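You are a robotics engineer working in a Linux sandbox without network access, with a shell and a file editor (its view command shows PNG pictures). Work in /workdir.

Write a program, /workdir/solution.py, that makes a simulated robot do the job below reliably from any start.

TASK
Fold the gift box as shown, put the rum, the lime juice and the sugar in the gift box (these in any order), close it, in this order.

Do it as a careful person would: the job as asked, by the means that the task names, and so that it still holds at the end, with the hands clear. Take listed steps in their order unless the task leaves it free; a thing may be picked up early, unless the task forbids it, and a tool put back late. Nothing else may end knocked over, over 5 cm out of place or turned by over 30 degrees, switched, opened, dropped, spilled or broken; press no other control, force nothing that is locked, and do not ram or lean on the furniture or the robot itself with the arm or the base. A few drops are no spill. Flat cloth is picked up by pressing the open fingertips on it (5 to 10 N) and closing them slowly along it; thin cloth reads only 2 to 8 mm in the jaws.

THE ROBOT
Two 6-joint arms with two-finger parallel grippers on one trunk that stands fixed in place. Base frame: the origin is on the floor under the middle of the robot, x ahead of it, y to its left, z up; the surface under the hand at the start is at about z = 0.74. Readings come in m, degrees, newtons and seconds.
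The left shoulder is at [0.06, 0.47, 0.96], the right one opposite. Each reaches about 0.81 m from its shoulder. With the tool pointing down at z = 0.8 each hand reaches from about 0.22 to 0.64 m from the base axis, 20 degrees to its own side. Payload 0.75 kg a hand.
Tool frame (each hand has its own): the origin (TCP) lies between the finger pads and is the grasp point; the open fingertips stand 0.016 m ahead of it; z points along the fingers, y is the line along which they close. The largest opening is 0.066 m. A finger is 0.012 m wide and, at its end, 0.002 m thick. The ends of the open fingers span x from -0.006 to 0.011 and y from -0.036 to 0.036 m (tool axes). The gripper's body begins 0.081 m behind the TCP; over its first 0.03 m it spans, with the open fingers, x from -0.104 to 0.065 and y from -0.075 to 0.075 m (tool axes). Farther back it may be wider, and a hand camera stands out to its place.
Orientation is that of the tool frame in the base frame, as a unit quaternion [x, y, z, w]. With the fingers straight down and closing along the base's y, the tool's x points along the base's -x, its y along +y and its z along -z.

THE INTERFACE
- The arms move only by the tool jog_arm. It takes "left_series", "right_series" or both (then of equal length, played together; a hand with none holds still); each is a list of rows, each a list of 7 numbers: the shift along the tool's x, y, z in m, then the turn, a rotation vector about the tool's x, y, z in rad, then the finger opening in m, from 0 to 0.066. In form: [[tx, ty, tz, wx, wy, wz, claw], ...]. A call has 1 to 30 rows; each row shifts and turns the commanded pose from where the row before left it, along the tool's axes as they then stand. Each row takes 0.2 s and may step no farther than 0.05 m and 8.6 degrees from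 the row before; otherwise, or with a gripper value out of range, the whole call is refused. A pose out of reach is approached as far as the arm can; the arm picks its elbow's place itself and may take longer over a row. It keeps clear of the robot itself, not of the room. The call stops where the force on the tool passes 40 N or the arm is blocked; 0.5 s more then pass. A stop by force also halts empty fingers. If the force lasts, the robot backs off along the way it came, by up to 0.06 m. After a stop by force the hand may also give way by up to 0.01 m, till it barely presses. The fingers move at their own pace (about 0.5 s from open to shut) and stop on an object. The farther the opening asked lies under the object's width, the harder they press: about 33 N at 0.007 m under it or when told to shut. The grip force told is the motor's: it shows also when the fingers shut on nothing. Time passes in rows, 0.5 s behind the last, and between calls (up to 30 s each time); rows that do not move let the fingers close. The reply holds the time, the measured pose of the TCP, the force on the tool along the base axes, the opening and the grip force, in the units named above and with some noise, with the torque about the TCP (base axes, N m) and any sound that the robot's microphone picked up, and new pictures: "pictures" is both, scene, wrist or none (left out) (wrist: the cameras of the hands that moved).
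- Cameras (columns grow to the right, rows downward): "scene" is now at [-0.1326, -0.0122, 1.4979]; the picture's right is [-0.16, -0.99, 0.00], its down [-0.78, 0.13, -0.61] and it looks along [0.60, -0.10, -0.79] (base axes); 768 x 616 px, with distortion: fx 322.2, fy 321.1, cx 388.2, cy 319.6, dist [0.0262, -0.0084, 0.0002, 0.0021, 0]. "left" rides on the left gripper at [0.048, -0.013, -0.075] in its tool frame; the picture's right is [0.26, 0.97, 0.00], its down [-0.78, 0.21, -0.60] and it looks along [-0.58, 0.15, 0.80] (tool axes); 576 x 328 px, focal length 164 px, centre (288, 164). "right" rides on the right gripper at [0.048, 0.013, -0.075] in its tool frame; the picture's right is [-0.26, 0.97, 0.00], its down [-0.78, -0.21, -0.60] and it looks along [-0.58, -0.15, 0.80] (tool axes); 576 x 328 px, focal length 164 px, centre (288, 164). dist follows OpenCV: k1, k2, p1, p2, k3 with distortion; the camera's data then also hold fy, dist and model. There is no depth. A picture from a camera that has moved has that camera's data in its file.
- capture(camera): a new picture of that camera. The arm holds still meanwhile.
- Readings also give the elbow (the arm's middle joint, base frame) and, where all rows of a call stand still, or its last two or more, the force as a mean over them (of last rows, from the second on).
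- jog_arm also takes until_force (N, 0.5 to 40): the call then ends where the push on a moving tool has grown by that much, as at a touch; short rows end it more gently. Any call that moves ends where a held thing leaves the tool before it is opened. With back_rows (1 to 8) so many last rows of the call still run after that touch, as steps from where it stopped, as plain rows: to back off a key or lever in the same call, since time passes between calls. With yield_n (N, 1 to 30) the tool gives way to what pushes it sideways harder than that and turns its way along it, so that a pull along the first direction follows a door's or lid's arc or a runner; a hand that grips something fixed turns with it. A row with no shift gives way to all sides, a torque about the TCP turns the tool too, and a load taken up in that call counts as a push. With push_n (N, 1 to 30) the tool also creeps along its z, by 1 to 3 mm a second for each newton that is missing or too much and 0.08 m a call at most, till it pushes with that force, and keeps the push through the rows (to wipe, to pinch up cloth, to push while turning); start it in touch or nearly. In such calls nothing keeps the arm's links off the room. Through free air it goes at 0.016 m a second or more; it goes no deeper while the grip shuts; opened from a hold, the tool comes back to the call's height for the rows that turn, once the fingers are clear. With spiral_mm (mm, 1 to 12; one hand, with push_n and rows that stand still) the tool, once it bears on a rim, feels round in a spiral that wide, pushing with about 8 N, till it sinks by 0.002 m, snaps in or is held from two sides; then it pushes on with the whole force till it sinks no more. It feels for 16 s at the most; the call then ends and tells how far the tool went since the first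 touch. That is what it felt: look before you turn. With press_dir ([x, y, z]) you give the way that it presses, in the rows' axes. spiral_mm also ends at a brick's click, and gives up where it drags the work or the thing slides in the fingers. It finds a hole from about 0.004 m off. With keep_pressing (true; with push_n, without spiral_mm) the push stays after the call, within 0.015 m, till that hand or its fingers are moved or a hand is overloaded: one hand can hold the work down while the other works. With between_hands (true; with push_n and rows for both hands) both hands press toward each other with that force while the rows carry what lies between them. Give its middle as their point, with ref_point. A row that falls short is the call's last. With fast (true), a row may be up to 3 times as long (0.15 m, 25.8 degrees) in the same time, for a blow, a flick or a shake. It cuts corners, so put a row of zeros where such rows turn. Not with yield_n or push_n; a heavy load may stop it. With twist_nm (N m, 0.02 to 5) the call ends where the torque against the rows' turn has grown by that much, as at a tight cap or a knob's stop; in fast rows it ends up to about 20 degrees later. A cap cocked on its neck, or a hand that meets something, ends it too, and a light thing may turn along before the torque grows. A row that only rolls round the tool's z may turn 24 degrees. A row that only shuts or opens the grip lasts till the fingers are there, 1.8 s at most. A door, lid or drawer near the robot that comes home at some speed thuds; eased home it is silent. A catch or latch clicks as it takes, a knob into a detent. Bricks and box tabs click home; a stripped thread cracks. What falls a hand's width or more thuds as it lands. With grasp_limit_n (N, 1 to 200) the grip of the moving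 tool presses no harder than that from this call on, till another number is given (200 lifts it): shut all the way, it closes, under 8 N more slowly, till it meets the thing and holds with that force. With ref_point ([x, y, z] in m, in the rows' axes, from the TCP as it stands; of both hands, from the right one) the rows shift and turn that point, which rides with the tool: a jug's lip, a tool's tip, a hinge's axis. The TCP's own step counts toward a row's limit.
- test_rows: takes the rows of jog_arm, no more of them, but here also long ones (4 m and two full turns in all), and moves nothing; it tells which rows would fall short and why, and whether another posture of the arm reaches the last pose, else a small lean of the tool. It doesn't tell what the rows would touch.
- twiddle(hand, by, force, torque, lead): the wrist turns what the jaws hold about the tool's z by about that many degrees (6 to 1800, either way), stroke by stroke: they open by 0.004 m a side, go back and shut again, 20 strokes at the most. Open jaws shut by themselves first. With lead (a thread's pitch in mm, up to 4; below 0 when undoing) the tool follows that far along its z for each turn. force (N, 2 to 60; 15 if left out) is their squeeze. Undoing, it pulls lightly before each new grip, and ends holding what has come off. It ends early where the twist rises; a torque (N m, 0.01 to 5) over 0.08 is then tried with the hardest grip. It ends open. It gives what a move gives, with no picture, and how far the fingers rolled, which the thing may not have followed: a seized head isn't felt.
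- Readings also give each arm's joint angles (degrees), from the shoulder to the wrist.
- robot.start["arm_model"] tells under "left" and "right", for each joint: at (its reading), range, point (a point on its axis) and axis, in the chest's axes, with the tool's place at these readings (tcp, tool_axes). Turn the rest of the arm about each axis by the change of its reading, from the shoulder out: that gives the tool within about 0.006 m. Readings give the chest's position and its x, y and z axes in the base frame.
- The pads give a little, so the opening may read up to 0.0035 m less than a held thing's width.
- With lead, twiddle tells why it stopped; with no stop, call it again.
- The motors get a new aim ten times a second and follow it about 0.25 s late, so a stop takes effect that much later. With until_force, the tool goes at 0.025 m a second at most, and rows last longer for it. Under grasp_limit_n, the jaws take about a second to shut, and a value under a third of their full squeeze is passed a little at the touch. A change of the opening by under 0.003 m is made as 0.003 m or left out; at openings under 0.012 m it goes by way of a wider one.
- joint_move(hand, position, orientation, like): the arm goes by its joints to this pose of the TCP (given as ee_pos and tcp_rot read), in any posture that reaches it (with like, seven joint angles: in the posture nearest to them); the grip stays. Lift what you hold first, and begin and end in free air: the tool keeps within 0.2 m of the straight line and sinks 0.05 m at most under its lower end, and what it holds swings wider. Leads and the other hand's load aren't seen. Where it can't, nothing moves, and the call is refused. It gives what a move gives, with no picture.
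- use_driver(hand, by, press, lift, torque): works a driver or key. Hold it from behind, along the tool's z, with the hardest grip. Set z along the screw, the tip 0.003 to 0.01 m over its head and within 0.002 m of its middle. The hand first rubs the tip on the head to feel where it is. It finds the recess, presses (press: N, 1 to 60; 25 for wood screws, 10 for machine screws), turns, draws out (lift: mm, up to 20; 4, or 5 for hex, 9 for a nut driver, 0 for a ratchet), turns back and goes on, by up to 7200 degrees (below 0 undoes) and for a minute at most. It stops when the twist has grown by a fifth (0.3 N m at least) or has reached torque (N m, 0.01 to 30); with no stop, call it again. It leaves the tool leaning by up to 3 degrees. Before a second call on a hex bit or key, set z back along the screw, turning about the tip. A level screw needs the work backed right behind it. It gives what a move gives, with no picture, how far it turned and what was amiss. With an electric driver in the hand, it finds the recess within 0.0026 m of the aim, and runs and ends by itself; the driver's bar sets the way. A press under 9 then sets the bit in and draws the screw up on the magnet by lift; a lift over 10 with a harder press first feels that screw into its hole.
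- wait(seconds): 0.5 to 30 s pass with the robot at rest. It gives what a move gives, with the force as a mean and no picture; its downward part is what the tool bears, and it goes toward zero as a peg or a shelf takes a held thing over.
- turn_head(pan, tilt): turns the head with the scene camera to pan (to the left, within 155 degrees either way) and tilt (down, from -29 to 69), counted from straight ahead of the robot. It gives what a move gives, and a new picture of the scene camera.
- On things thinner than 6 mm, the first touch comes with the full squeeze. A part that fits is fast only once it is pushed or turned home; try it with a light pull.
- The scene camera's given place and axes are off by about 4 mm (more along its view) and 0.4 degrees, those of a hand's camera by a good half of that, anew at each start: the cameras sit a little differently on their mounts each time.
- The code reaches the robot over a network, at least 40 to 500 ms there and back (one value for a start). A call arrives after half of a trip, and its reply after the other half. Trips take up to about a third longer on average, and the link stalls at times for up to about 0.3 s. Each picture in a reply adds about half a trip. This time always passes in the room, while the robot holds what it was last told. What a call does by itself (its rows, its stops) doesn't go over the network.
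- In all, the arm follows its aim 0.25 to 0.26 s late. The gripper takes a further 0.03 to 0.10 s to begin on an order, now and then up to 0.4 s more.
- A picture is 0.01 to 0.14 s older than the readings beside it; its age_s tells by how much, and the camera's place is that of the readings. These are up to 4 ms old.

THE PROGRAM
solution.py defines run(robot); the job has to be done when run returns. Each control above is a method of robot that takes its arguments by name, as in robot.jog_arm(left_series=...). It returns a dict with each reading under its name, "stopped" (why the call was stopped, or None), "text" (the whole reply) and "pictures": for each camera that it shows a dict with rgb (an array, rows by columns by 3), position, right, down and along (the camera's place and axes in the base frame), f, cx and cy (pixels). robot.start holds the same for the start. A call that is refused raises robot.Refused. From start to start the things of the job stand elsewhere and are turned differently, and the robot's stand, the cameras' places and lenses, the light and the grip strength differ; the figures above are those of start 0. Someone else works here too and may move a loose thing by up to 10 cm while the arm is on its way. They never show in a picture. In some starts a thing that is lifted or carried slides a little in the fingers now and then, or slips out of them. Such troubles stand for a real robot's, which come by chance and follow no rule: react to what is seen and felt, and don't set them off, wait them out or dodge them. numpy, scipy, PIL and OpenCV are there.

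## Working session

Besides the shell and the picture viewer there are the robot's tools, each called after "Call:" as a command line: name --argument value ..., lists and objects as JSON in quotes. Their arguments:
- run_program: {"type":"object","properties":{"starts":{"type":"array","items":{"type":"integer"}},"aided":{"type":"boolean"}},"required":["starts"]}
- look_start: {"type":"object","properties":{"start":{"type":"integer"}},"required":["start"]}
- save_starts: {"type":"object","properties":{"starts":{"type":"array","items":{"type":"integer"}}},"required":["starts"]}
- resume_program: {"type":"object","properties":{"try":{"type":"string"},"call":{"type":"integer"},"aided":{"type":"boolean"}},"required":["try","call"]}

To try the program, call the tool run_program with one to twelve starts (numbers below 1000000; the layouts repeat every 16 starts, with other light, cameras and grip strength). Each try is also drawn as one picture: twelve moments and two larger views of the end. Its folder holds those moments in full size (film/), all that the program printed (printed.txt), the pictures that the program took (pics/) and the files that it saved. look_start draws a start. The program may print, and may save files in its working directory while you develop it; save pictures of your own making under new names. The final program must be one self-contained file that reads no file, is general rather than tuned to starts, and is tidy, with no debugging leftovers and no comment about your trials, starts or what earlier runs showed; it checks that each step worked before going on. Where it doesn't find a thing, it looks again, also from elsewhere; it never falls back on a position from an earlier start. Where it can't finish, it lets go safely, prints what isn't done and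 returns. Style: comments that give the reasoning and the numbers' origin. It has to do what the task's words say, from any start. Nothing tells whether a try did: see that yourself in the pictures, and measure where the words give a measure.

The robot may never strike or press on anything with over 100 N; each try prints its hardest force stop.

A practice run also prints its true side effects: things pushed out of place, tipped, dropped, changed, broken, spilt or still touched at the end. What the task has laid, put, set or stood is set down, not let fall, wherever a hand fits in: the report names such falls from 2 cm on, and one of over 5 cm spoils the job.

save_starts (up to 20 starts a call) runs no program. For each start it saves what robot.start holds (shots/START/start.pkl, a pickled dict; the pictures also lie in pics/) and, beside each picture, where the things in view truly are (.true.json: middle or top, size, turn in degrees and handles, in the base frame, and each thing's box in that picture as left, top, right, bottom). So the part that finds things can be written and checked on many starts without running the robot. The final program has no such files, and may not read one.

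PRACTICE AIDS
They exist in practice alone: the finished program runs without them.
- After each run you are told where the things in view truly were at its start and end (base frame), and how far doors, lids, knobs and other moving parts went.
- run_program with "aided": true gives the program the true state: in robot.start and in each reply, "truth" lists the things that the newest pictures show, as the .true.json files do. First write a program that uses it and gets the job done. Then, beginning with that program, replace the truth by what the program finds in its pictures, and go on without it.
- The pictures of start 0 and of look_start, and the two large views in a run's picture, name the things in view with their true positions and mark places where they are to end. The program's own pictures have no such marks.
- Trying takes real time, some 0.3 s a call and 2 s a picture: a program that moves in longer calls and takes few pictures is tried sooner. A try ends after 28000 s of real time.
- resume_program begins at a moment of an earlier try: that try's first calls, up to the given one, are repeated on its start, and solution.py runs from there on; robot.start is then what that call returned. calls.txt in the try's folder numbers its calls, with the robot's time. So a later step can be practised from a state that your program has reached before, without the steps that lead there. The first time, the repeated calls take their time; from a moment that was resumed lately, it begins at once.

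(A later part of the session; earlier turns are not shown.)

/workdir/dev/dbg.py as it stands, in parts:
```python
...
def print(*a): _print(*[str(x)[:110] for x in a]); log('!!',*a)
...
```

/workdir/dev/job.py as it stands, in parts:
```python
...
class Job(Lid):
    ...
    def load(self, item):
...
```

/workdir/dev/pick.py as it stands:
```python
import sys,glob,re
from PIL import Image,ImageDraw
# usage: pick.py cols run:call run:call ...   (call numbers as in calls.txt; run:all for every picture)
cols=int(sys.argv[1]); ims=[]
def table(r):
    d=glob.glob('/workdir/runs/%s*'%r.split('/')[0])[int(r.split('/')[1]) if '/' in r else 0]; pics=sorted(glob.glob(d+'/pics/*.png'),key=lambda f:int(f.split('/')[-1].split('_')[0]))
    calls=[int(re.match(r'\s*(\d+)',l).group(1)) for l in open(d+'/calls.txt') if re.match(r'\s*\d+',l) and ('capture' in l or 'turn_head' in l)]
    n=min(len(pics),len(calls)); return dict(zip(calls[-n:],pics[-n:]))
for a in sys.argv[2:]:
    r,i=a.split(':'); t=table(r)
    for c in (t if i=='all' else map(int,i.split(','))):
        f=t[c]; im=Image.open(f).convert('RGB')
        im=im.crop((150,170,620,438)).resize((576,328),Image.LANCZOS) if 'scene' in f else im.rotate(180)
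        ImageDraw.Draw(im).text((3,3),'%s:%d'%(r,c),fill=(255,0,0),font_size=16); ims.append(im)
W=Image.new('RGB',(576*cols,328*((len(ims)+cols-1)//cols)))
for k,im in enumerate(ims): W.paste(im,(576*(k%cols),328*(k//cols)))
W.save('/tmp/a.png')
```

```bash
cd /workdir; for s in 13 0 1; do awk '/== 7/,/FAILED/' runs/094_start$s/log.txt | grep "^         \[" | tr -d '\n'; echo; done; for s in 11 15 9; do awk '/== 7/,/way/' runs/094_start$s/log.txt | grep "^         \[\|way\|look" | cut -c1-90 | tr -d '\n' | sed 's/   */ /g'; echo; done; python3 dev/pick.py 3 094_start13:344,345,346 094_start0:347,348,349
```

```text
         [10.7 84.8 92. ] [-9.1  8.1  2. ]         [11.1 78.1 85.2] [-8.4  6.7  6.2]         [12.1 79.  68.6] [ 2.4 -3.6  8.3]         [12.2 73.9 64. ] [-13.9  12.3  23.7]
         [10.9 85.4 91.9] [-8.5  7.8  1.1]         [10.3 78.  83.4] [-7.6  6.1  4.5]         [12.1 79.7 67.5] [ 0.6 -1.9  9. ]         [12.4 69.9 68.3] [-14.1   8.6  26.4]
         [11.1 86.6 92.2] [-5.3  7.6  4.3]         [10.8 77.  84.3] [-7.1  7.   5.4]         [11.3 77.7 68.9] [ 3.1 -3.9  9.6]         [11.8 71.  64. ] [-14.4   8.9  25.6]
 look #252 left 102 105 1.2 True err [ 2.9 -5.4] -0.5 | box(354 82 742 y2 t0) | est/t look #254 right 71 74 0.9 True err [ 5.6 -5.4] -0.8 | | est/true [ 9.2 86.6 88.6] [-7. 8.5 2. ] [ 9.6 78.6 82.5] [-7.8 7.9 4.3] [13. 78.1 69.4] [ 2.2 -1. 7.4] [13. 74.7 52.5] [-3.7 4.9 6.3] [12.5 76.4 41.7] [-4.7 5.3 4.6] way (62, 35, 10, 38, 7) #271 t542 FW90 WT98 IW23 fFE90 nFE90 fS90 nS90 box(354 77 74
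 look #334 left 95 97 1.2 True err [ 4.1 -3.2] 0.4 | box(354 76 742 y0 t0) | est/true look #336 right 67 75 0.7 True err [ 5.1 -2.4] -0.0 | | est/true [10.7 85.6 91. ] [-5.9 8. 3.2] [10.1 77.9 83.5] [-5.5 6.5 5. ] [10.9 78.8 67.9] [ 1.6 -3.3 7.4] [10.8 77. 49.9] [-6.7 4.4 5.7] [11. 78.1 40.4] [-7. 6.2 5.1] way (62, 35, 10, 38, 7) #355 t803 FW88 WT97 IW27 fFE90 nFE90 fS90 nS90 box(352 72 74
 look #278 scene 363 373 1.4 True err [2.2 2.7] 0.8 | box(355 67 742 y0 t0) | est/tru look #282 left 91 98 0.5 True err [1.7 1.9] 1.0 | | est/true look #284 right 63 72 0.7 True err [2.9 3.1] 0.8 | | est/true [ 9.8 83.8 91. ] [-7.9 7.7 4.2] [ 9.6 78.2 83.9] [-6.4 6.8 4.7] [10.8 77.9 68.3] [ 1.9 -2.7 9. ] [10.8 76.9 51. ] [-5.4 3.6 6.1] [11. 77.9 40.3] [-8.3 7.6 7.9] way (62, 35, 10, 38, 7) #301 t580 FW88 WT96 IW34 fFE90 nFE90 fS90 nS90 box(354 64 74
```

View /tmp/a.png

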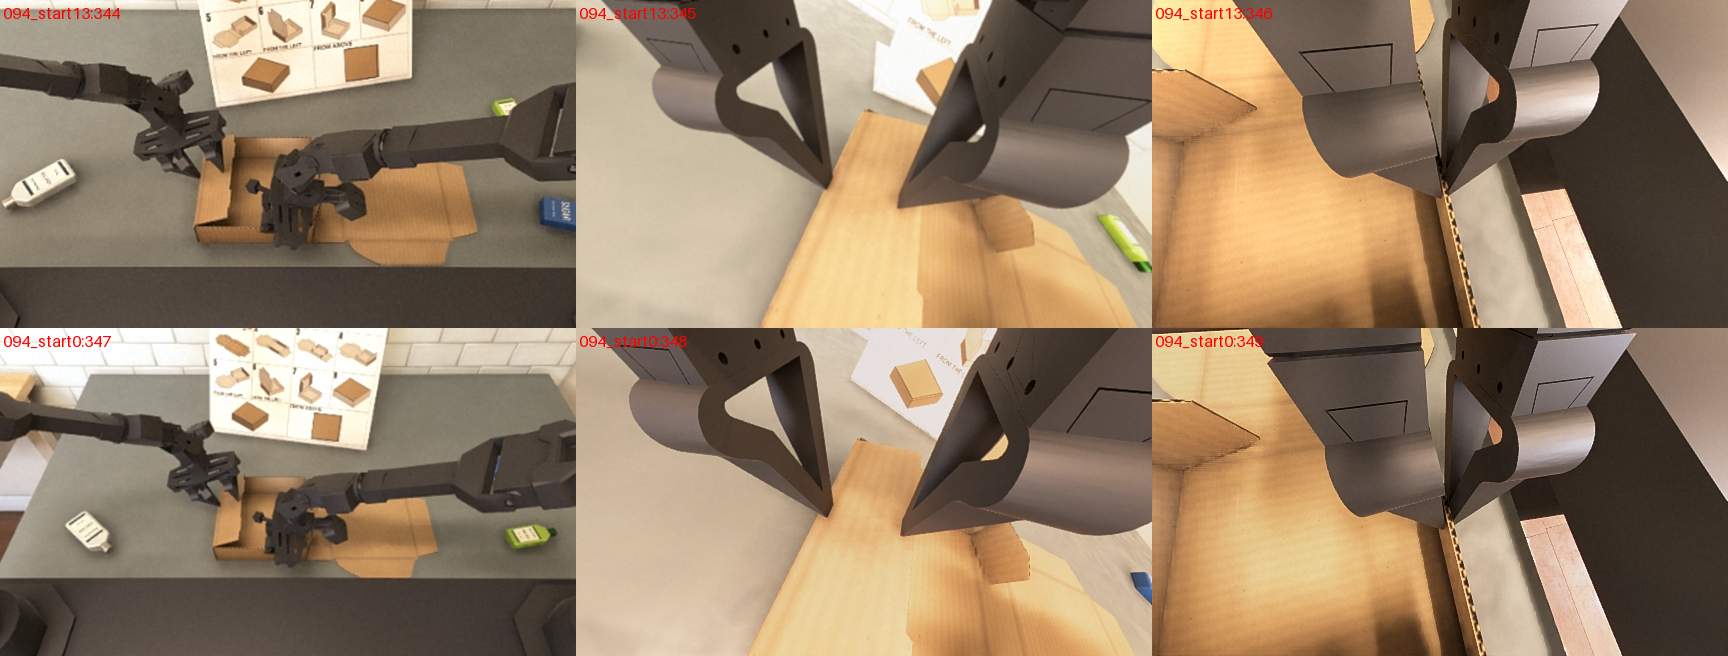

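```bash
cd /workdir; awk '/== 4/,/== 6/' runs/094_start2/log.txt | grep "==\|look\|width\|!!\|FAILED \#\|FAILED #\|after" | cut -c1-170 | tail -24; echo; awk '/== 5/,/== 6/' runs/094_start15/log.txt | cut -c1-170 | head -12; echo; awk '/== 2/,/== 3/' runs/094_start5/log.txt | cut -c1-150 | head -30
```

```text
== 5 tuck the front ears
   after slide  #245 t459 
      look #255 left 254 291 4.1 True err [0.2 1.8] 0.5 | box(349 85 741 y7 t0) | est/true 
      width left 2.5
      width left 2.5
   after tuck_ear 1 1 #263 t505 fFE75 box(349 84 741 y7 t0)
      look #265 left 139 205 1.4 True err [3.4 1.8] -0.3 |  | est/true 
      width left 0.0
!! tuck the front ears: the fingers missed the ear
   FAILED #268 t516 
      look #280 scene 380 399 0.6 True err [-0.4  1.9] 1.3 | box(347 80 742 y6 t0) | est/true 
      look #296 scene 391 410 0.8 True err [-0.5  1.8] 1.0 | box(358 75 742 y0 t0) | est/true 
   after slide  #297 t567 
      look #303 left 173 193 0.9 True err [0.9 1.9] 1.2 | box(359 77 741 y0 t0) | est/true nFE -2/-42
      width left 0.0
!! tuck the front ears: the fingers missed the ear
   FAILED #306 t590 nS88
      look #318 scene 384 413 0.3 True err [0.1 1.6] 1.0 | box(356 73 742 y0 t0) | est/true nFE -2/-43 nS 93/88
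   after slide  #319 t609 
      look #325 left 218 296 0.7 True err [0.3 1.6] 1.1 | box(357 74 741 y0 t0) | est/true nFE -1/-43 nS 93/88
      width left 0.0
!! tuck the front ears: the fingers missed the ear
   FAILED #328 t634 box(356 74 741 y0 t0)
!! GAVE UP 5 tuck the front ears

== 5 tuck the front ears
   after slide  #228 t489 
      look #238 left 236 289 1.7 True err [3.3 0.4] -0.5 | box(347 86 741 y6 t0) | est/true 
      width left 3.7
      width left 3.6
   after tuck_ear 1 1 #246 t540 fFE75 fS88 box(347 85 741 y6 t0)
      look #248 left 175 206 1.3 True err [ 3.2 -0.1] -0.4 |  | est/true fS 91/88
      REACH 249 left hand out of reach, approached as far as the arm can row 4 (row 4: the arm would meet the robot's body; short by 0.007 m and 0.0 degrees)
      width left 0.0
!! tuck the front ears: the fingers missed the ear
   FAILED #251 t551 
   FAILED left #252 t551 

== 2 clear the table
      item sugar 0.89 [ 345. -355.] -98.5
      item lime juice 0.81 [ 568. -324.] -6.5
      item rum 0.68 [582. 323.] -106.5
      item rum 0.49 [241. 603.] 176.5
      item rum 0.44 [654. 188.] 85.0
      item rum 0.46 [633. -42.] 85.0
      item rum 0.46 [606. -19.] -2.0
      item sugar 0.64 [ 341. -355.] -95.5
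      item sugar 0.63 [ 341. -355.] -96.5
      item sugar 0.47 [ 361. -358.] 82.0
      item sugar 0.61 [ 340. -354.] -96.5
      item sugar 0.61 [ 340. -354.] -96.5
!! clear the table: the sugar isn't under the hand
   FAILED #49 t93 
   FAILED right #50 t93 
      look #62 scene 205 301 0.4 True err [0.9 2.5] 0.1 |  | est/true 
      item sugar 0.89 [ 346. -356.] -98.0
      item lime juice 0.81 [ 568. -324.] -6.5
      item rum 0.68 [582. 323.] -106.5
      item rum 0.49 [241. 603.] 175.0
      item rum 0.45 [655. 188.] 85.0
      item rum 0.46 [633. -42.] 85.0
      item rum 0.46 [607. -19.] -2.0
      item sugar 0.62 [ 341. -355.] -96.0
      item sugar 0.62 [ 341. -355.] -96.5
      item sugar 0.45 [ 362. -358.] 81.5
      item sugar 0.61 [ 340. -354.] -96.5
      item sugar 0.61 [ 340. -354.] -98.0
!! clear the table: the sugar isn't under the handgrep: warning: stray \ before #
```

```bash
cd /workdir; awk '/== 3/,/== 5/' runs/094_start2/log.txt | grep "==\|look\|!!\|after\|lag" | cut -c1-150; python3 dev/pick.py 3 094_start2:265,303 094_start5:50; grep -c . runs/094_start5/calls.txt; python3 - <<'EOF'
import pickle,numpy as np
for s in (2,15):
    d=pickle.load(open('/workdir/runs/094_start%d/ck_5.pkl'%s,'rb')); print(d['job']['edge'],d['eye']['angles'],d['eye']['unsure'])
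EOF
```

```text
== 3 fold the near side
      look #125 scene 342 350 0.9 True err [0.6 1.6] 0.7 | box(423 70 742 y1 t0) | est/true 
   after slide  #126 t229 
      look #133 left 51 53 0.4 True err [0.3 1.2] 0.8 | box(424 71 741 y1 t0) | est/true 
   after pinch -1 9 5 #148 t275 nS19
      look #152 left 52 86 0.4 True err [1.1 1.4] 0.5 |  | est/true 
        lag 5.0 [-19.6  51.4  17.4] [-10.4   9.7  20.7]
        lag 3.9 [-19.1  51.5  16.3] [-4.2  1.  24.5]
   after sweep left 17 168 8 0 #163 t305 nFE-42 nBE-42 nS93
== 4 fold the far side
      look #181 scene 391 395 0.7 True err [0.2 1.5] 1.1 | box(366 84 742 y-1 t0) | est/true 
   after slide  #182 t342 
      look #189 left 109 131 0.9 True err [ 0.4 -1.1] 0.2 | box(367 86 741 y0 t0) | est/true 
   after pinch 1 9 5 #204 t386 fS10 box(363 85 741 y1 t0)
      look #208 left 101 125 1.7 True err [ 0.5 -1.2] 0.5 |  | est/true fS 7/10
   after pinch 1 11 6 #224 t419 fS21 box(357 85 741 y3 t0)
      look #229 left 123 156 3.0 True err [0.5 0.4] 0.5 |  | est/true fS 26/21
        lag 9.8 [25.1 45.2 24.3] [ 5.7  3.5 19.4]
        lag 8.2 [24.1 45.3 22.7] [10.6 -0.3 17. ]
        lag 6.8 [23.2 45.7 21.3] [12.  -2.6 17.4]
   after sweep left 17 168 10 20 #243 t459 fFE-36 fBE-36 fS91 box(350 86 741 y7 t0)
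== 5 tuck the front ears
107
0.28400000000000014 {'floor': 0.0, 'front wall': 0.0, 'wall top': 0.0, 'inner wall': 0.0, 'back wall': 0.0, 'lid': 0.0, 'flap': 0.0, 'far side': 92, 'far front ear': -40, 'far back ear': -40, 'far tab': 0.0, 'far wing': 0.0, 'near side': np.float64(93.45888695853557), 'near front ear': np.float64(-40.71677292689179), 'near back ear': np.float64(-41.333224040477205), 'near tab': 0.0, 'near wing': 0.0} {'near side': np.float64(2.0), 'near front ear': np.float64(2.4777211947431796), 'near back ear': np.float64(2.0), 'far side': 5, 'far front ear': 5, 'far back ear': 5}
0.24400000000000013 {'floor': 0.0, 'front wall': 0.0, 'wall top': 0.0, 'inner wall': 0.0, 'back wall': 0.0, 'lid': 0.0, 'flap': 0.0, 'far side': 92, 'far front ear': -40, 'far back ear': -40, 'far tab': 0.0, 'far wing': 0.0, 'near side': np.float64(92.59170673489426), 'near front ear': np.float64(-40.71906081804374), 'near back ear': np.float64(-42.19340209732197), 'near tab': 0.0, 'near wing': 0.0} {'near side': np.float64(2.0), 'near front ear': np.float64(2.7247920453453762), 'near back ear': np.float64(2.0), 'far side': 5, 'far front ear': 5, 'far back ear': 5}
```

View /tmp/a.png

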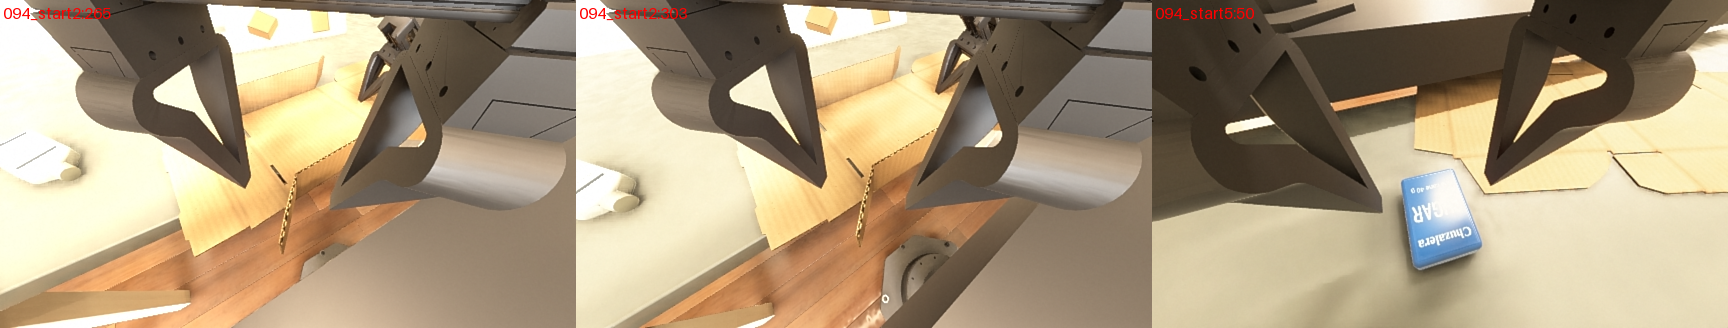

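```bash
cd /workdir; for s in 11 15 9; do echo "#### $s"; awk '/== 21/,0' runs/094_start$s/log.txt | cut -c1-190 | sed 's/   */ /g' | grep -v "^ width" | head -34; done; grep -h "placed" runs/094*/log.txt | tr -d '\n' | sed 's/   */ /g'
```

```text
#### 11
== 21 close the box
 look #571 left 45 51 0.2 True err [-3. -3.] -0.2 | | est/true nBE 100/88
 look #579 left 106 109 0.8 True err [ 3.1 -3.9] 0.1 | BW38 box(363 73 741 y1 t0) rum(404 90 754 y-179 t0) lime(317 99 753 y168 t0) sugar(358 15 754 y2 t0) | est/true nBE 100/88
 look #582 right 24 46 0.5 False err [ 2.1 -2.9] 0.1 | LID28 box(364 72 741 y1 t0) rum(404 89 754 y-179 t0) sugar(358 14 754 y2 t0) | est/true nBE 100/88
 look #583 scene 397 422 0.4 True err [ 2.7 -2. ] -0.1 | lime(318 98 753 y168 t0) | est/true nBE 100/88
 raised #586 t1188 fBE96 LID62 BW84 box(364 71 741 y1 t0) rum(405 88 754 y-179 t0) sugar(358 14 754 y1 t0)
 [ 1.3 -93.5 63.3]
 left up #588 t1192 fBE94 LID64
 (22, 156, 38, 66) #591 t1197 fBE89 LID75 BW86 rum(404 88 754 y-179 t0) lime(317 98 753 y168 t0)
 [ 1.3 74.3 103.1] [ 1.2 -90.2 60.5] [ 7.6 -7. -2.3] [-4.5 -5.8 6.6]
 (19, 146, 42, 39) #593 t1199 LID80 box(365 70 741 y0 t0) rum(406 87 754 y-180 t0) lime(319 97 753 y167 t0) sugar(358 13 754 y1 t0)
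 [ 4. 59. 101.7] [ 1.7 -90.9 58.9] [-4.2 16.5 24.7] [ -3.9 -11.9 15. ]
 STOP 594 stopped in row 5 (left hand): the force on the tool passed its limit at 51 N (the readings
!! close the box: stopped in row 5 (left hand): the force on the tool passed its limit at 51 N (the readings are from after the stop); the commanded pose is now the measured one
 FAILED #595 t1201 nBE90 FL76 box(366 69 741 y0 t0) rum(408 85 754 y-180 t0) lime(321 96 753 y167 t0) sugar(359 11 754 y0 t0)
 FAILED left #596 t1201 
 FAILED right #597 t1201 
 look #607 scene 402 427 8.7 True err [ 2.2 -1.2] 0.1 | LID34 BW44 box(367 68 741 y0 t0) rum(408 84 754 y-180 t0) | est/true nBE 100/90
 look #609 left 48 55 0.6 True err [ 2.6 -3. ] -0.3 | | est/true fBE 100/89 nBE 100/90
 look #616 left 98 100 0.6 True err [ 2.5 -3.7] -0.4 | box(363 71 741 y1 t0) rum(404 87 754 y-179 t0) lime(316 99 753 y169 t0) sugar(357 14 754 y1 t0) | est/true fBE 100/89 nBE 100/90
 look #619 right 47 56 0.4 True err [ 1.5 -3.5] -0.1 | box(364 70 741 y1 t0) rum(404 85 754 y-179 t0) lime(317 97 753 y169 t0) sugar(357 12 754 y1 t0) | est/true fBE 100/89 nBE 100/89
 raised #622 t1249 LID55 BW88 box(364 69 741 y1 t0) rum(405 85 754 y-179 t0)
 [ 1.8 -94.2 60.6]
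 left up #624 t1253 
 (22, 156, 38, 66) #627 t1258 LID70
 [ 1.8 75.9 103.8] [ 1.6 -91.8 59.3] [ 7.2 -7.5 -2.5] [-5.5 -7.7 6. ]
 (19, 146, 42, 39) #629 t1260 LID73 BW90
 [ 2.9 56.7 95.2] [ 1.5 -90.5 58.4] [0.8 2. 4.3] [-5. -9.7 11.4]
 (9, 146, 42, 39) #631 t1263 LID83 rum(404 85 754 y-179 t0) sugar(357 13 754 y0 t0)
 [ 2.1 61.1 66.6] [ 1.6 -89.3 57.3] [0.1 1.4 2.8] [ -5.4 -10.9 12.7]
 (8, 146, 20, 45) #633 t1266 box(364 70 741 y1 t0) rum(404 86 754 y-179 t0) lime(317 98 753 y169 t0)
 [ 1.5 68. 68.4] [ 1.6 -88.9 57.3] [-5.6 7.2 0.5] [-3.8 -9. 13.2]
 (6, 150, 6, 60) #635 t1267 LID85 box(363 70 741 y1 t0)
 [ 1.1 80.8 67.7] [ 1.8 -88.4 56.9] [-6.5 7.8 0.6] [ -5.3 -10.2 15. ]
#### 15
== 21 close the box
 look #633 left 42 45 0.6 True err [-0.1 -2.4] -0.5 | | est/true 
 look #641 left 98 102 1.1 True err [ 3. -1.6] -0.5 | LID33 box(361 71 741 y1 t0) rum(401 91 754 y-178 t0) lime(318 94 753 y169 t0) sugar(358 15 754 y-178 t0) | est/true 
 look #644 right 58 61 0.9 True err [-0.3 0.1] -0.1 | box(362 70 741 y1 t0) lime(318 93 753 y169 t0) sugar(358 14 754 y-178 t0) | est/true 
 raised #647 t1514 LID59 BW83
 [ 2.9 -92.2 64.1]
 left up #649 t1519 fBE96 LID61
 (22, 156, 38, 66) #652 t1525 fBE91 nBE92 LID73 BW86 box(361 70 741 y1 t0) rum(401 90 754 y-178 t0)
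 [ 4.8 75.1 104.2] [ 2.1 -89.2 60.6] [ 9.3 -8.4 -2.8] [-3. -6. 7.3]
 (19, 146, 42, 39) #654 t1528 LID78 sugar(357 14 754 y-178 t0)
 [ 5.4 54.5 94.9] [ 2.3 -88.4 59.4] [0.2 0.8 4.1] [-1.7 -8. 11.7]
 (9, 146, 42, 39) #656 t1532 LID86 BW89 rum(401 90 754 y-179 t0)
 [ 5.4 60. 64.8] [ 2.1 -85.2 57.7] [2.1 0.9 3.3] [-3.6 -9.2 13.6]
 (8, 146, 20, 45) #658 t1535 LID92 rum(401 91 754 y-179 t0)
 [ 4.5 66.5 68.1] [ 1.7 -84.5 56.4] [-7. 6.9 0.9] [-0.1 -2.3 11.6]
 (6, 150, 6, 60) #660 t1538 lime(317 93 753 y169 t0)
 [ 3.9 80.1 66.5] [ 1.7 -84.3 56. ] [-7.2 8.7 1.1] [-1.9 -5.9 12.9]
 (-0.5, 153, 0, 60) #662 t1542 
 [ 1.5 84.3 51.7] [ 1.8 -83. 55.8] [-0.8 -1. 17.6] [ -4.4 -12.9 16.6]
 right off #666 t1549 LID94 lime(318 93 753 y169 t0)
 parked #673 t1564 BW87
 look #675 scene 300 319 2.3 True err [2.6 2. ] -0.1 | | est/true 
 end #676 t1576 
#### 9
== 21 close the box
 look #566 left 48 51 0.7 True err [ 1.1 -1. ] 0.4 | | est/true 
 look #574 left 98 110 1.3 True err [-1.5 0.2] 0.2 | IW95 nBE96 BW44 box(378 50 741 y2 t0) rum(418 57 754 y-172 t0) lime(346 67 764 y-172 t13) sugar(373 -10 754 y5 t0) | est/true 
 look #577 right 44 53 2.3 True err [-2.2 5. ] 1.2 | LID32 box(380 37 741 y1 t0) rum(420 43 754 y-173 t0) lime(348 55 764 y-172 t13) sugar(374 -23 754 y4 t0) | est/true 
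 raised #580 t1168 LID59 BW87 box(381 36 741 y1 t0)
 [ 0.9 -94.9 63.8]
 left up #582 t1172 
 (22, 156, 38, 66) #585 t1177 fBE91 nBE92 LID80 box(380 36 741 y1 t0) lime(348 55 764 y-173 t13)
 [ 13.9 73.8 101.8] [ 0.5 -91.8 60. ] [ 9.1 -7.6 -1.3] [-5.8 -5.6 7.5]
 (19, 146, 42, 39) #587 t1179 fBE89 nBE89 FL75 box(383 35 741 y0 t0) rum(423 40 754 y-174 t0) lime(351 54 764 y-174 t13) sugar(375 -25 754 y3 t0)
 [17.4 57. 97.9] [ 1.5 -93.7 59.1] [-4.8 17.8 20.7] [ -7.1 -17.8 17.7]
 STOP 588 stopped in row 4 (left hand): the force on the tool passed its limit at 50 N (the readings
!! close the box: stopped in row 4 (left hand): the force on the tool passed its limit at 50 N (the readings are from after the stop); the commanded pose is now the measured one
 FAILED #589 t1181 box(385 33 741 y-1 t0) rum(425 38 754 y-175 t0) lime(354 53 764 y-175 t13) sugar(377 -26 754 y2 t0)
 FAILED left #590 t1181 
 FAILED right #591 t1181 
 look #601 scene 403 427 2.1 True err [0.3 2.9] 0.0 | FL80 LID35 BW45 box(386 32 741 y-1 t0) rum(426 37 754 y-175 t0) lime(355 52 764 y-175 t13) sugar(377 -27 754 y2 t0) | est/true fBE 
 look #603 left 48 52 0.2 True err [-0.1 2.3] 0.1 | | est/true fBE 100/89 nBE 100/90
 look #610 left 94 97 1.4 True err [-0.7 0.6] -0.3 | LID33 box(368 70 741 y0 t0) rum(408 74 754 y-174 t0) lime(334 87 765 y-175 t13) sugar(360 12 754 y2 t0) | est/true fBE 100/89 nBE 1
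 look #613 right 46 59 0.5 True err [-0.4 2.7] -0.2 | box(368 69 741 y0 t0) rum(408 73 754 y-174 t0) lime(334 86 765 y-176 t13) sugar(360 10 754 y2 t0) | est/true fBE 100/89 nBE 100/90
 raised #616 t1230 LID57 BW89 box(368 68 741 y0 t0)
 [ 1.6 -94. 60.9]
 left up #618 t1233 
 (22, 156, 38, 66) #621 t1238 LID72
 [ 2.8 75.9 109.6] [ 1.7 -91.7 59.1] [ 8.9 -7.6 -3.4] [ -7.4 -11.3 7.8]
 (19, 146, 42, 39) #623 t1241 LID76 box(368 69 741 y0 t0) lime(334 87 765 y-176 t13)
 [ 1.5 58.2 92.8] [ 2. -91.1 58.6] [-0.1 3.9 3.8] [ -5.4 -12.4 12. ]
 (9, 146, 42, 39) #625 t1244 fBE95 nBE94 LID85 BW91 rum(408 74 754 y-174 t0) sugar(360 11 754 y2 t0)
 [ 1.5 62.6 64.6] [ 2.1 -90.3 57.4] [3.3 1.6 4.7] [ -8.9 -17.5 15.5]
 (8, 146, 20, 45) #627 t1246 fBE100 nBE100 LID82 box(368 70 741 y0 t0) rum(408 75 754 y-174 t0) lime(334 88 765 y-176 t13) sugar(360 12 754 y2 t0)
 [ 2.3 65.4 69.4] [ 1.9 -89. 57.6] [-8.8 7.9 1.2] [ -5.1 -11.5 16.3]
 (6, 150, 6, 60) #629 t1247 LID88 box(369 71 741 y0 t0) sugar(361 12 754 y2 t0)
 [ 2.1 77.7 69.4] [ 2.3 -88.3 57.1] [-8.8 9.3 1.5] [ -6.6 -12.6 15.5]
 (-0.5, 153, 0, 60) #631 t1250 nBE102 LID91 box(369 72 741 y0 t0) rum(408 76 754 y-174 t0) lime(334 89 765 y-176 t13) sugar(361 13 754 y3 t0)
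 placed [ -5.9 -64. 3. ] [ 33.6 100.8 3. ] placed [ -6.8 -61. 3. ] [32.7 96.6 3. ] placed [-47. 24. 3.] [72.1 79.9 3. ] placed [41. 14. 3.] [67. 76.5 3. ] placed [ -6.9 -60. 3. ] [33.7 96.2 3. ] placed [-46. 24. 3.] [71.1 79.9 3. ] placed [41. 16. 3.] [68.6 79.1 3. ] placed [ -4.9 -56.9 3. ] [30.8 92.5 3. ] placed [-43. 22.1 3. ] [68.1 78. 3. ] placed [39.8 17.9 3. ] [65.8 80.4 3. ] placed [ -5. -59. 3.] [30.9 94.6 3. ] placed [-42. 24. 3.] [67.1 79.9 3. ] placed [41.2 4. 3. ] [68.7 67.9 3. ]
```

```bash
cd /workdir; python3 dev/pick.py 3 094_start11:591,593,595,596,597,631; ls runs/094_start11/film | tr '\n' ' '; awk '/== 21/,0' runs/094_start11/log.txt | grep -o "#[0-9]* t[0-9]*.*FL[0-9]*" | cut -c1-60; grep -o "FL[0-9]*" runs/091*/log.txt | tr '\n' ' '
```

```text
00_0s.png 01_289s.png 02_657s.png 03_861s.png 04_999s.png 05_1052s.png 06_1182s.png 07_1218s.png 08_1259s.png 09_1266s.png 10_1290s.png 11_1302s.png #595 t1201 nBE90 FL76
FL80 FL99 FL91 FL86 FL 
```

View /tmp/a.png

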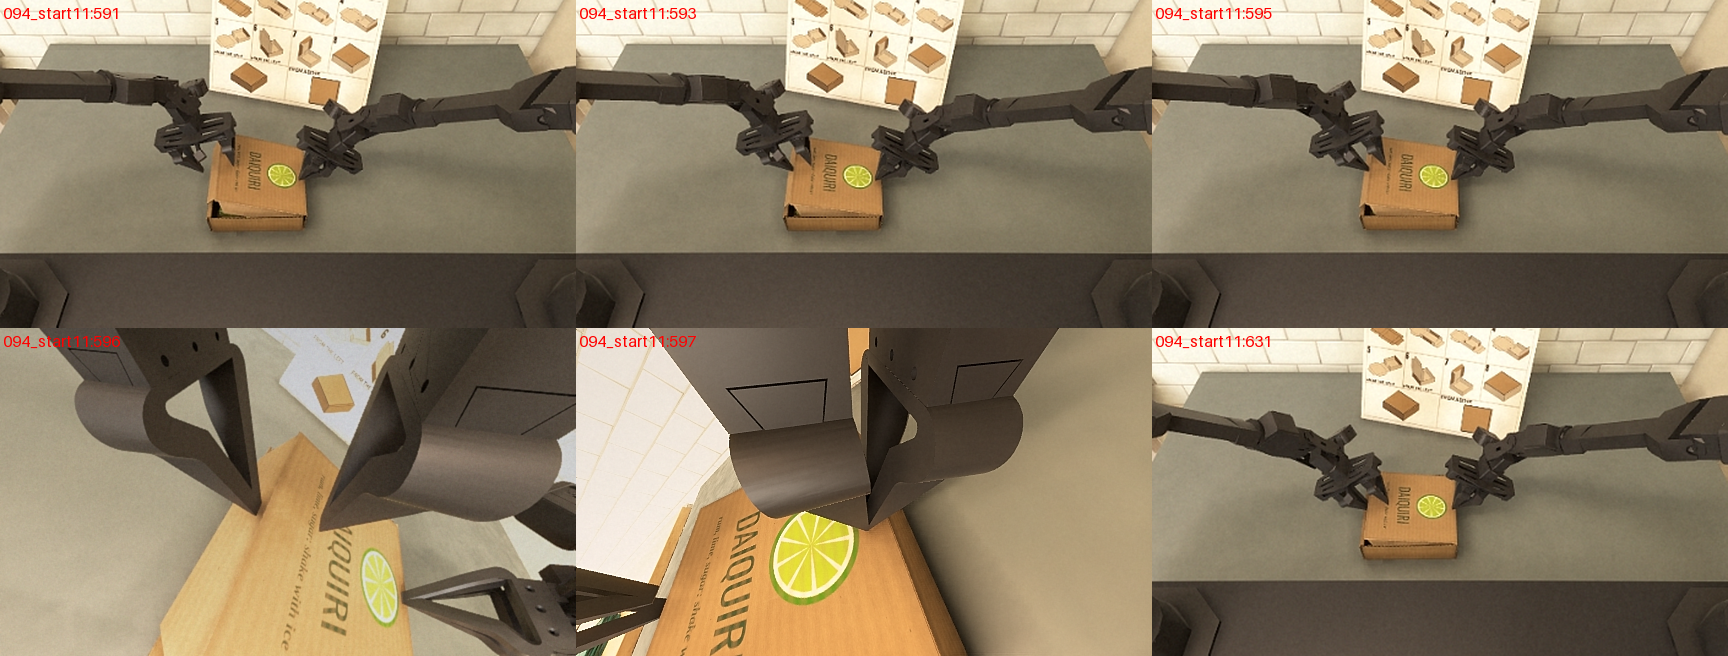

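```bash
cd /workdir; python3 - <<'EOF'
from PIL import Image
im=Image.open('runs/094_start11/film.png'); print(im.size)
w,h=im.size
im.crop((0,int(h*0.55),w,h)).resize((1400,int(1400*h*0.45/w))).save('/tmp/a.png')
EOF
for s in 11 12 15 9; do awk '/== 21/,0' runs/094_start$s/log.txt | grep -v "^         \[\|width\|look" | tail -9 | sed 's/\(box\|rum\|lime\|sugar\)([^)]*)//g; s/#[0-9]* t[0-9]*//' | tr -d '\n' | sed 's/   */ /g'; echo; done;  awk '/== 21/,0' runs/091*/log.txt | grep -v "width\|look" | tail -19 | sed 's/#[0-9]* t[0-9]*//; s/   */ /g'; ls start0 start0/pics
```

```text
(1280, 1000)
 (22, 156, 38, 66) LID70 (19, 146, 42, 39) LID73 BW90 (9, 146, 42, 39) LID83 (8, 146, 20, 45) (6, 150, 6, 60) LID85 (-0.5, 153, 0, 60) LID92 right off parked end 
 (22, 156, 38, 66) LID70 BW89 (19, 146, 42, 39) LID75 (9, 146, 42, 39) LID83 (8, 146, 20, 45) fBE91 nBE91 LID88 (6, 150, 6, 60) (-0.5, 153, 0, 60) nBE93 LID92 right off LID94 parked end 
 (22, 156, 38, 66) fBE91 nBE92 LID73 BW86 (19, 146, 42, 39) LID78 (9, 146, 42, 39) LID86 BW89 (8, 146, 20, 45) LID92 (6, 150, 6, 60) (-0.5, 153, 0, 60) right off LID94 parked BW87 end 
 (22, 156, 38, 66) LID72 (19, 146, 42, 39) LID76 (9, 146, 42, 39) fBE95 nBE94 LID85 BW91 (8, 146, 20, 45) fBE100 nBE100 LID82 (6, 150, 6, 60) LID88 (-0.5, 153, 0, 60) nBE102 LID91 right off fBE98 nBE98 LID93 BW89 parked end 
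== 21 close the box
 raised fBE89 LID57 BW81 box(368 71 741 y1 t0) sugar(366 11 754 y1 t0)
 [ 5.7 -92.2 65.1]
 left up 
 (22, 156, 38, 66) nBE90 LID73 BW86
 [ 1.5 75.9 105.8] [ 1.5 -88.9 64. ] [ 9.1 -7.9 -1.8] [-7. -7.9 3. ]
 (19, 146, 42, 39) FL99 LID76 box(368 65 741 y1 t0) rum(410 82 754 y-179 t0) lime(323 77 753 y-176 t0) sugar(366 5 754 y1 t0)
 [ 1.2 55.1 96.6] [ -0.7 -85.8 62.4] [1.8 0.1 4.2] [-6.7 -7.8 3.1]
 (9, 146, 42, 39) LID85 box(367 64 741 y1 t0) rum(410 80 754 y-179 t0) lime(323 76 753 y-176 t0) sugar(366 3 754 y1 t0)
 [ 0.6 59.6 67.4] [ -0.5 -82.5 60.6] [ 1.4 -1. 4.8] [-7.4 -7.7 2.6]
 (8, 146, 20, 45) FL91 box(367 66 741 y1 t0) rum(409 83 754 y-179 t0) lime(323 79 753 y-175 t0) sugar(366 6 754 y1 t0)
 [ 0.4 68.2 68.3] [ -0.5 -83.3 57.5] [-7.4 7.4 0.7] [-2. -3.9 4.6]
 (6, 150, 6, 60) LID89
 [ 0.4 81. 67.4] [ -0.8 -84.1 56.6] [-8.3 8.5 0.6] [-6.4 -7.5 3.2]
 (-1, 153, -1, 60) FL86 LID94 BW88
 [-2.2 86. 50.9] [ -0.7 -81.1 54.5] [-1.4 -1. 19.3] [-4.9 -7.8 5.2]
 right off rum(410 83 754 y-179 t0) lime(323 78 753 y-175 t0)
 parked 
 end 
start0:
pics

start0/pics:
000_left.json
000_left.png
000_right.json
000_right.png
000_scene.json
000_scene.png
```

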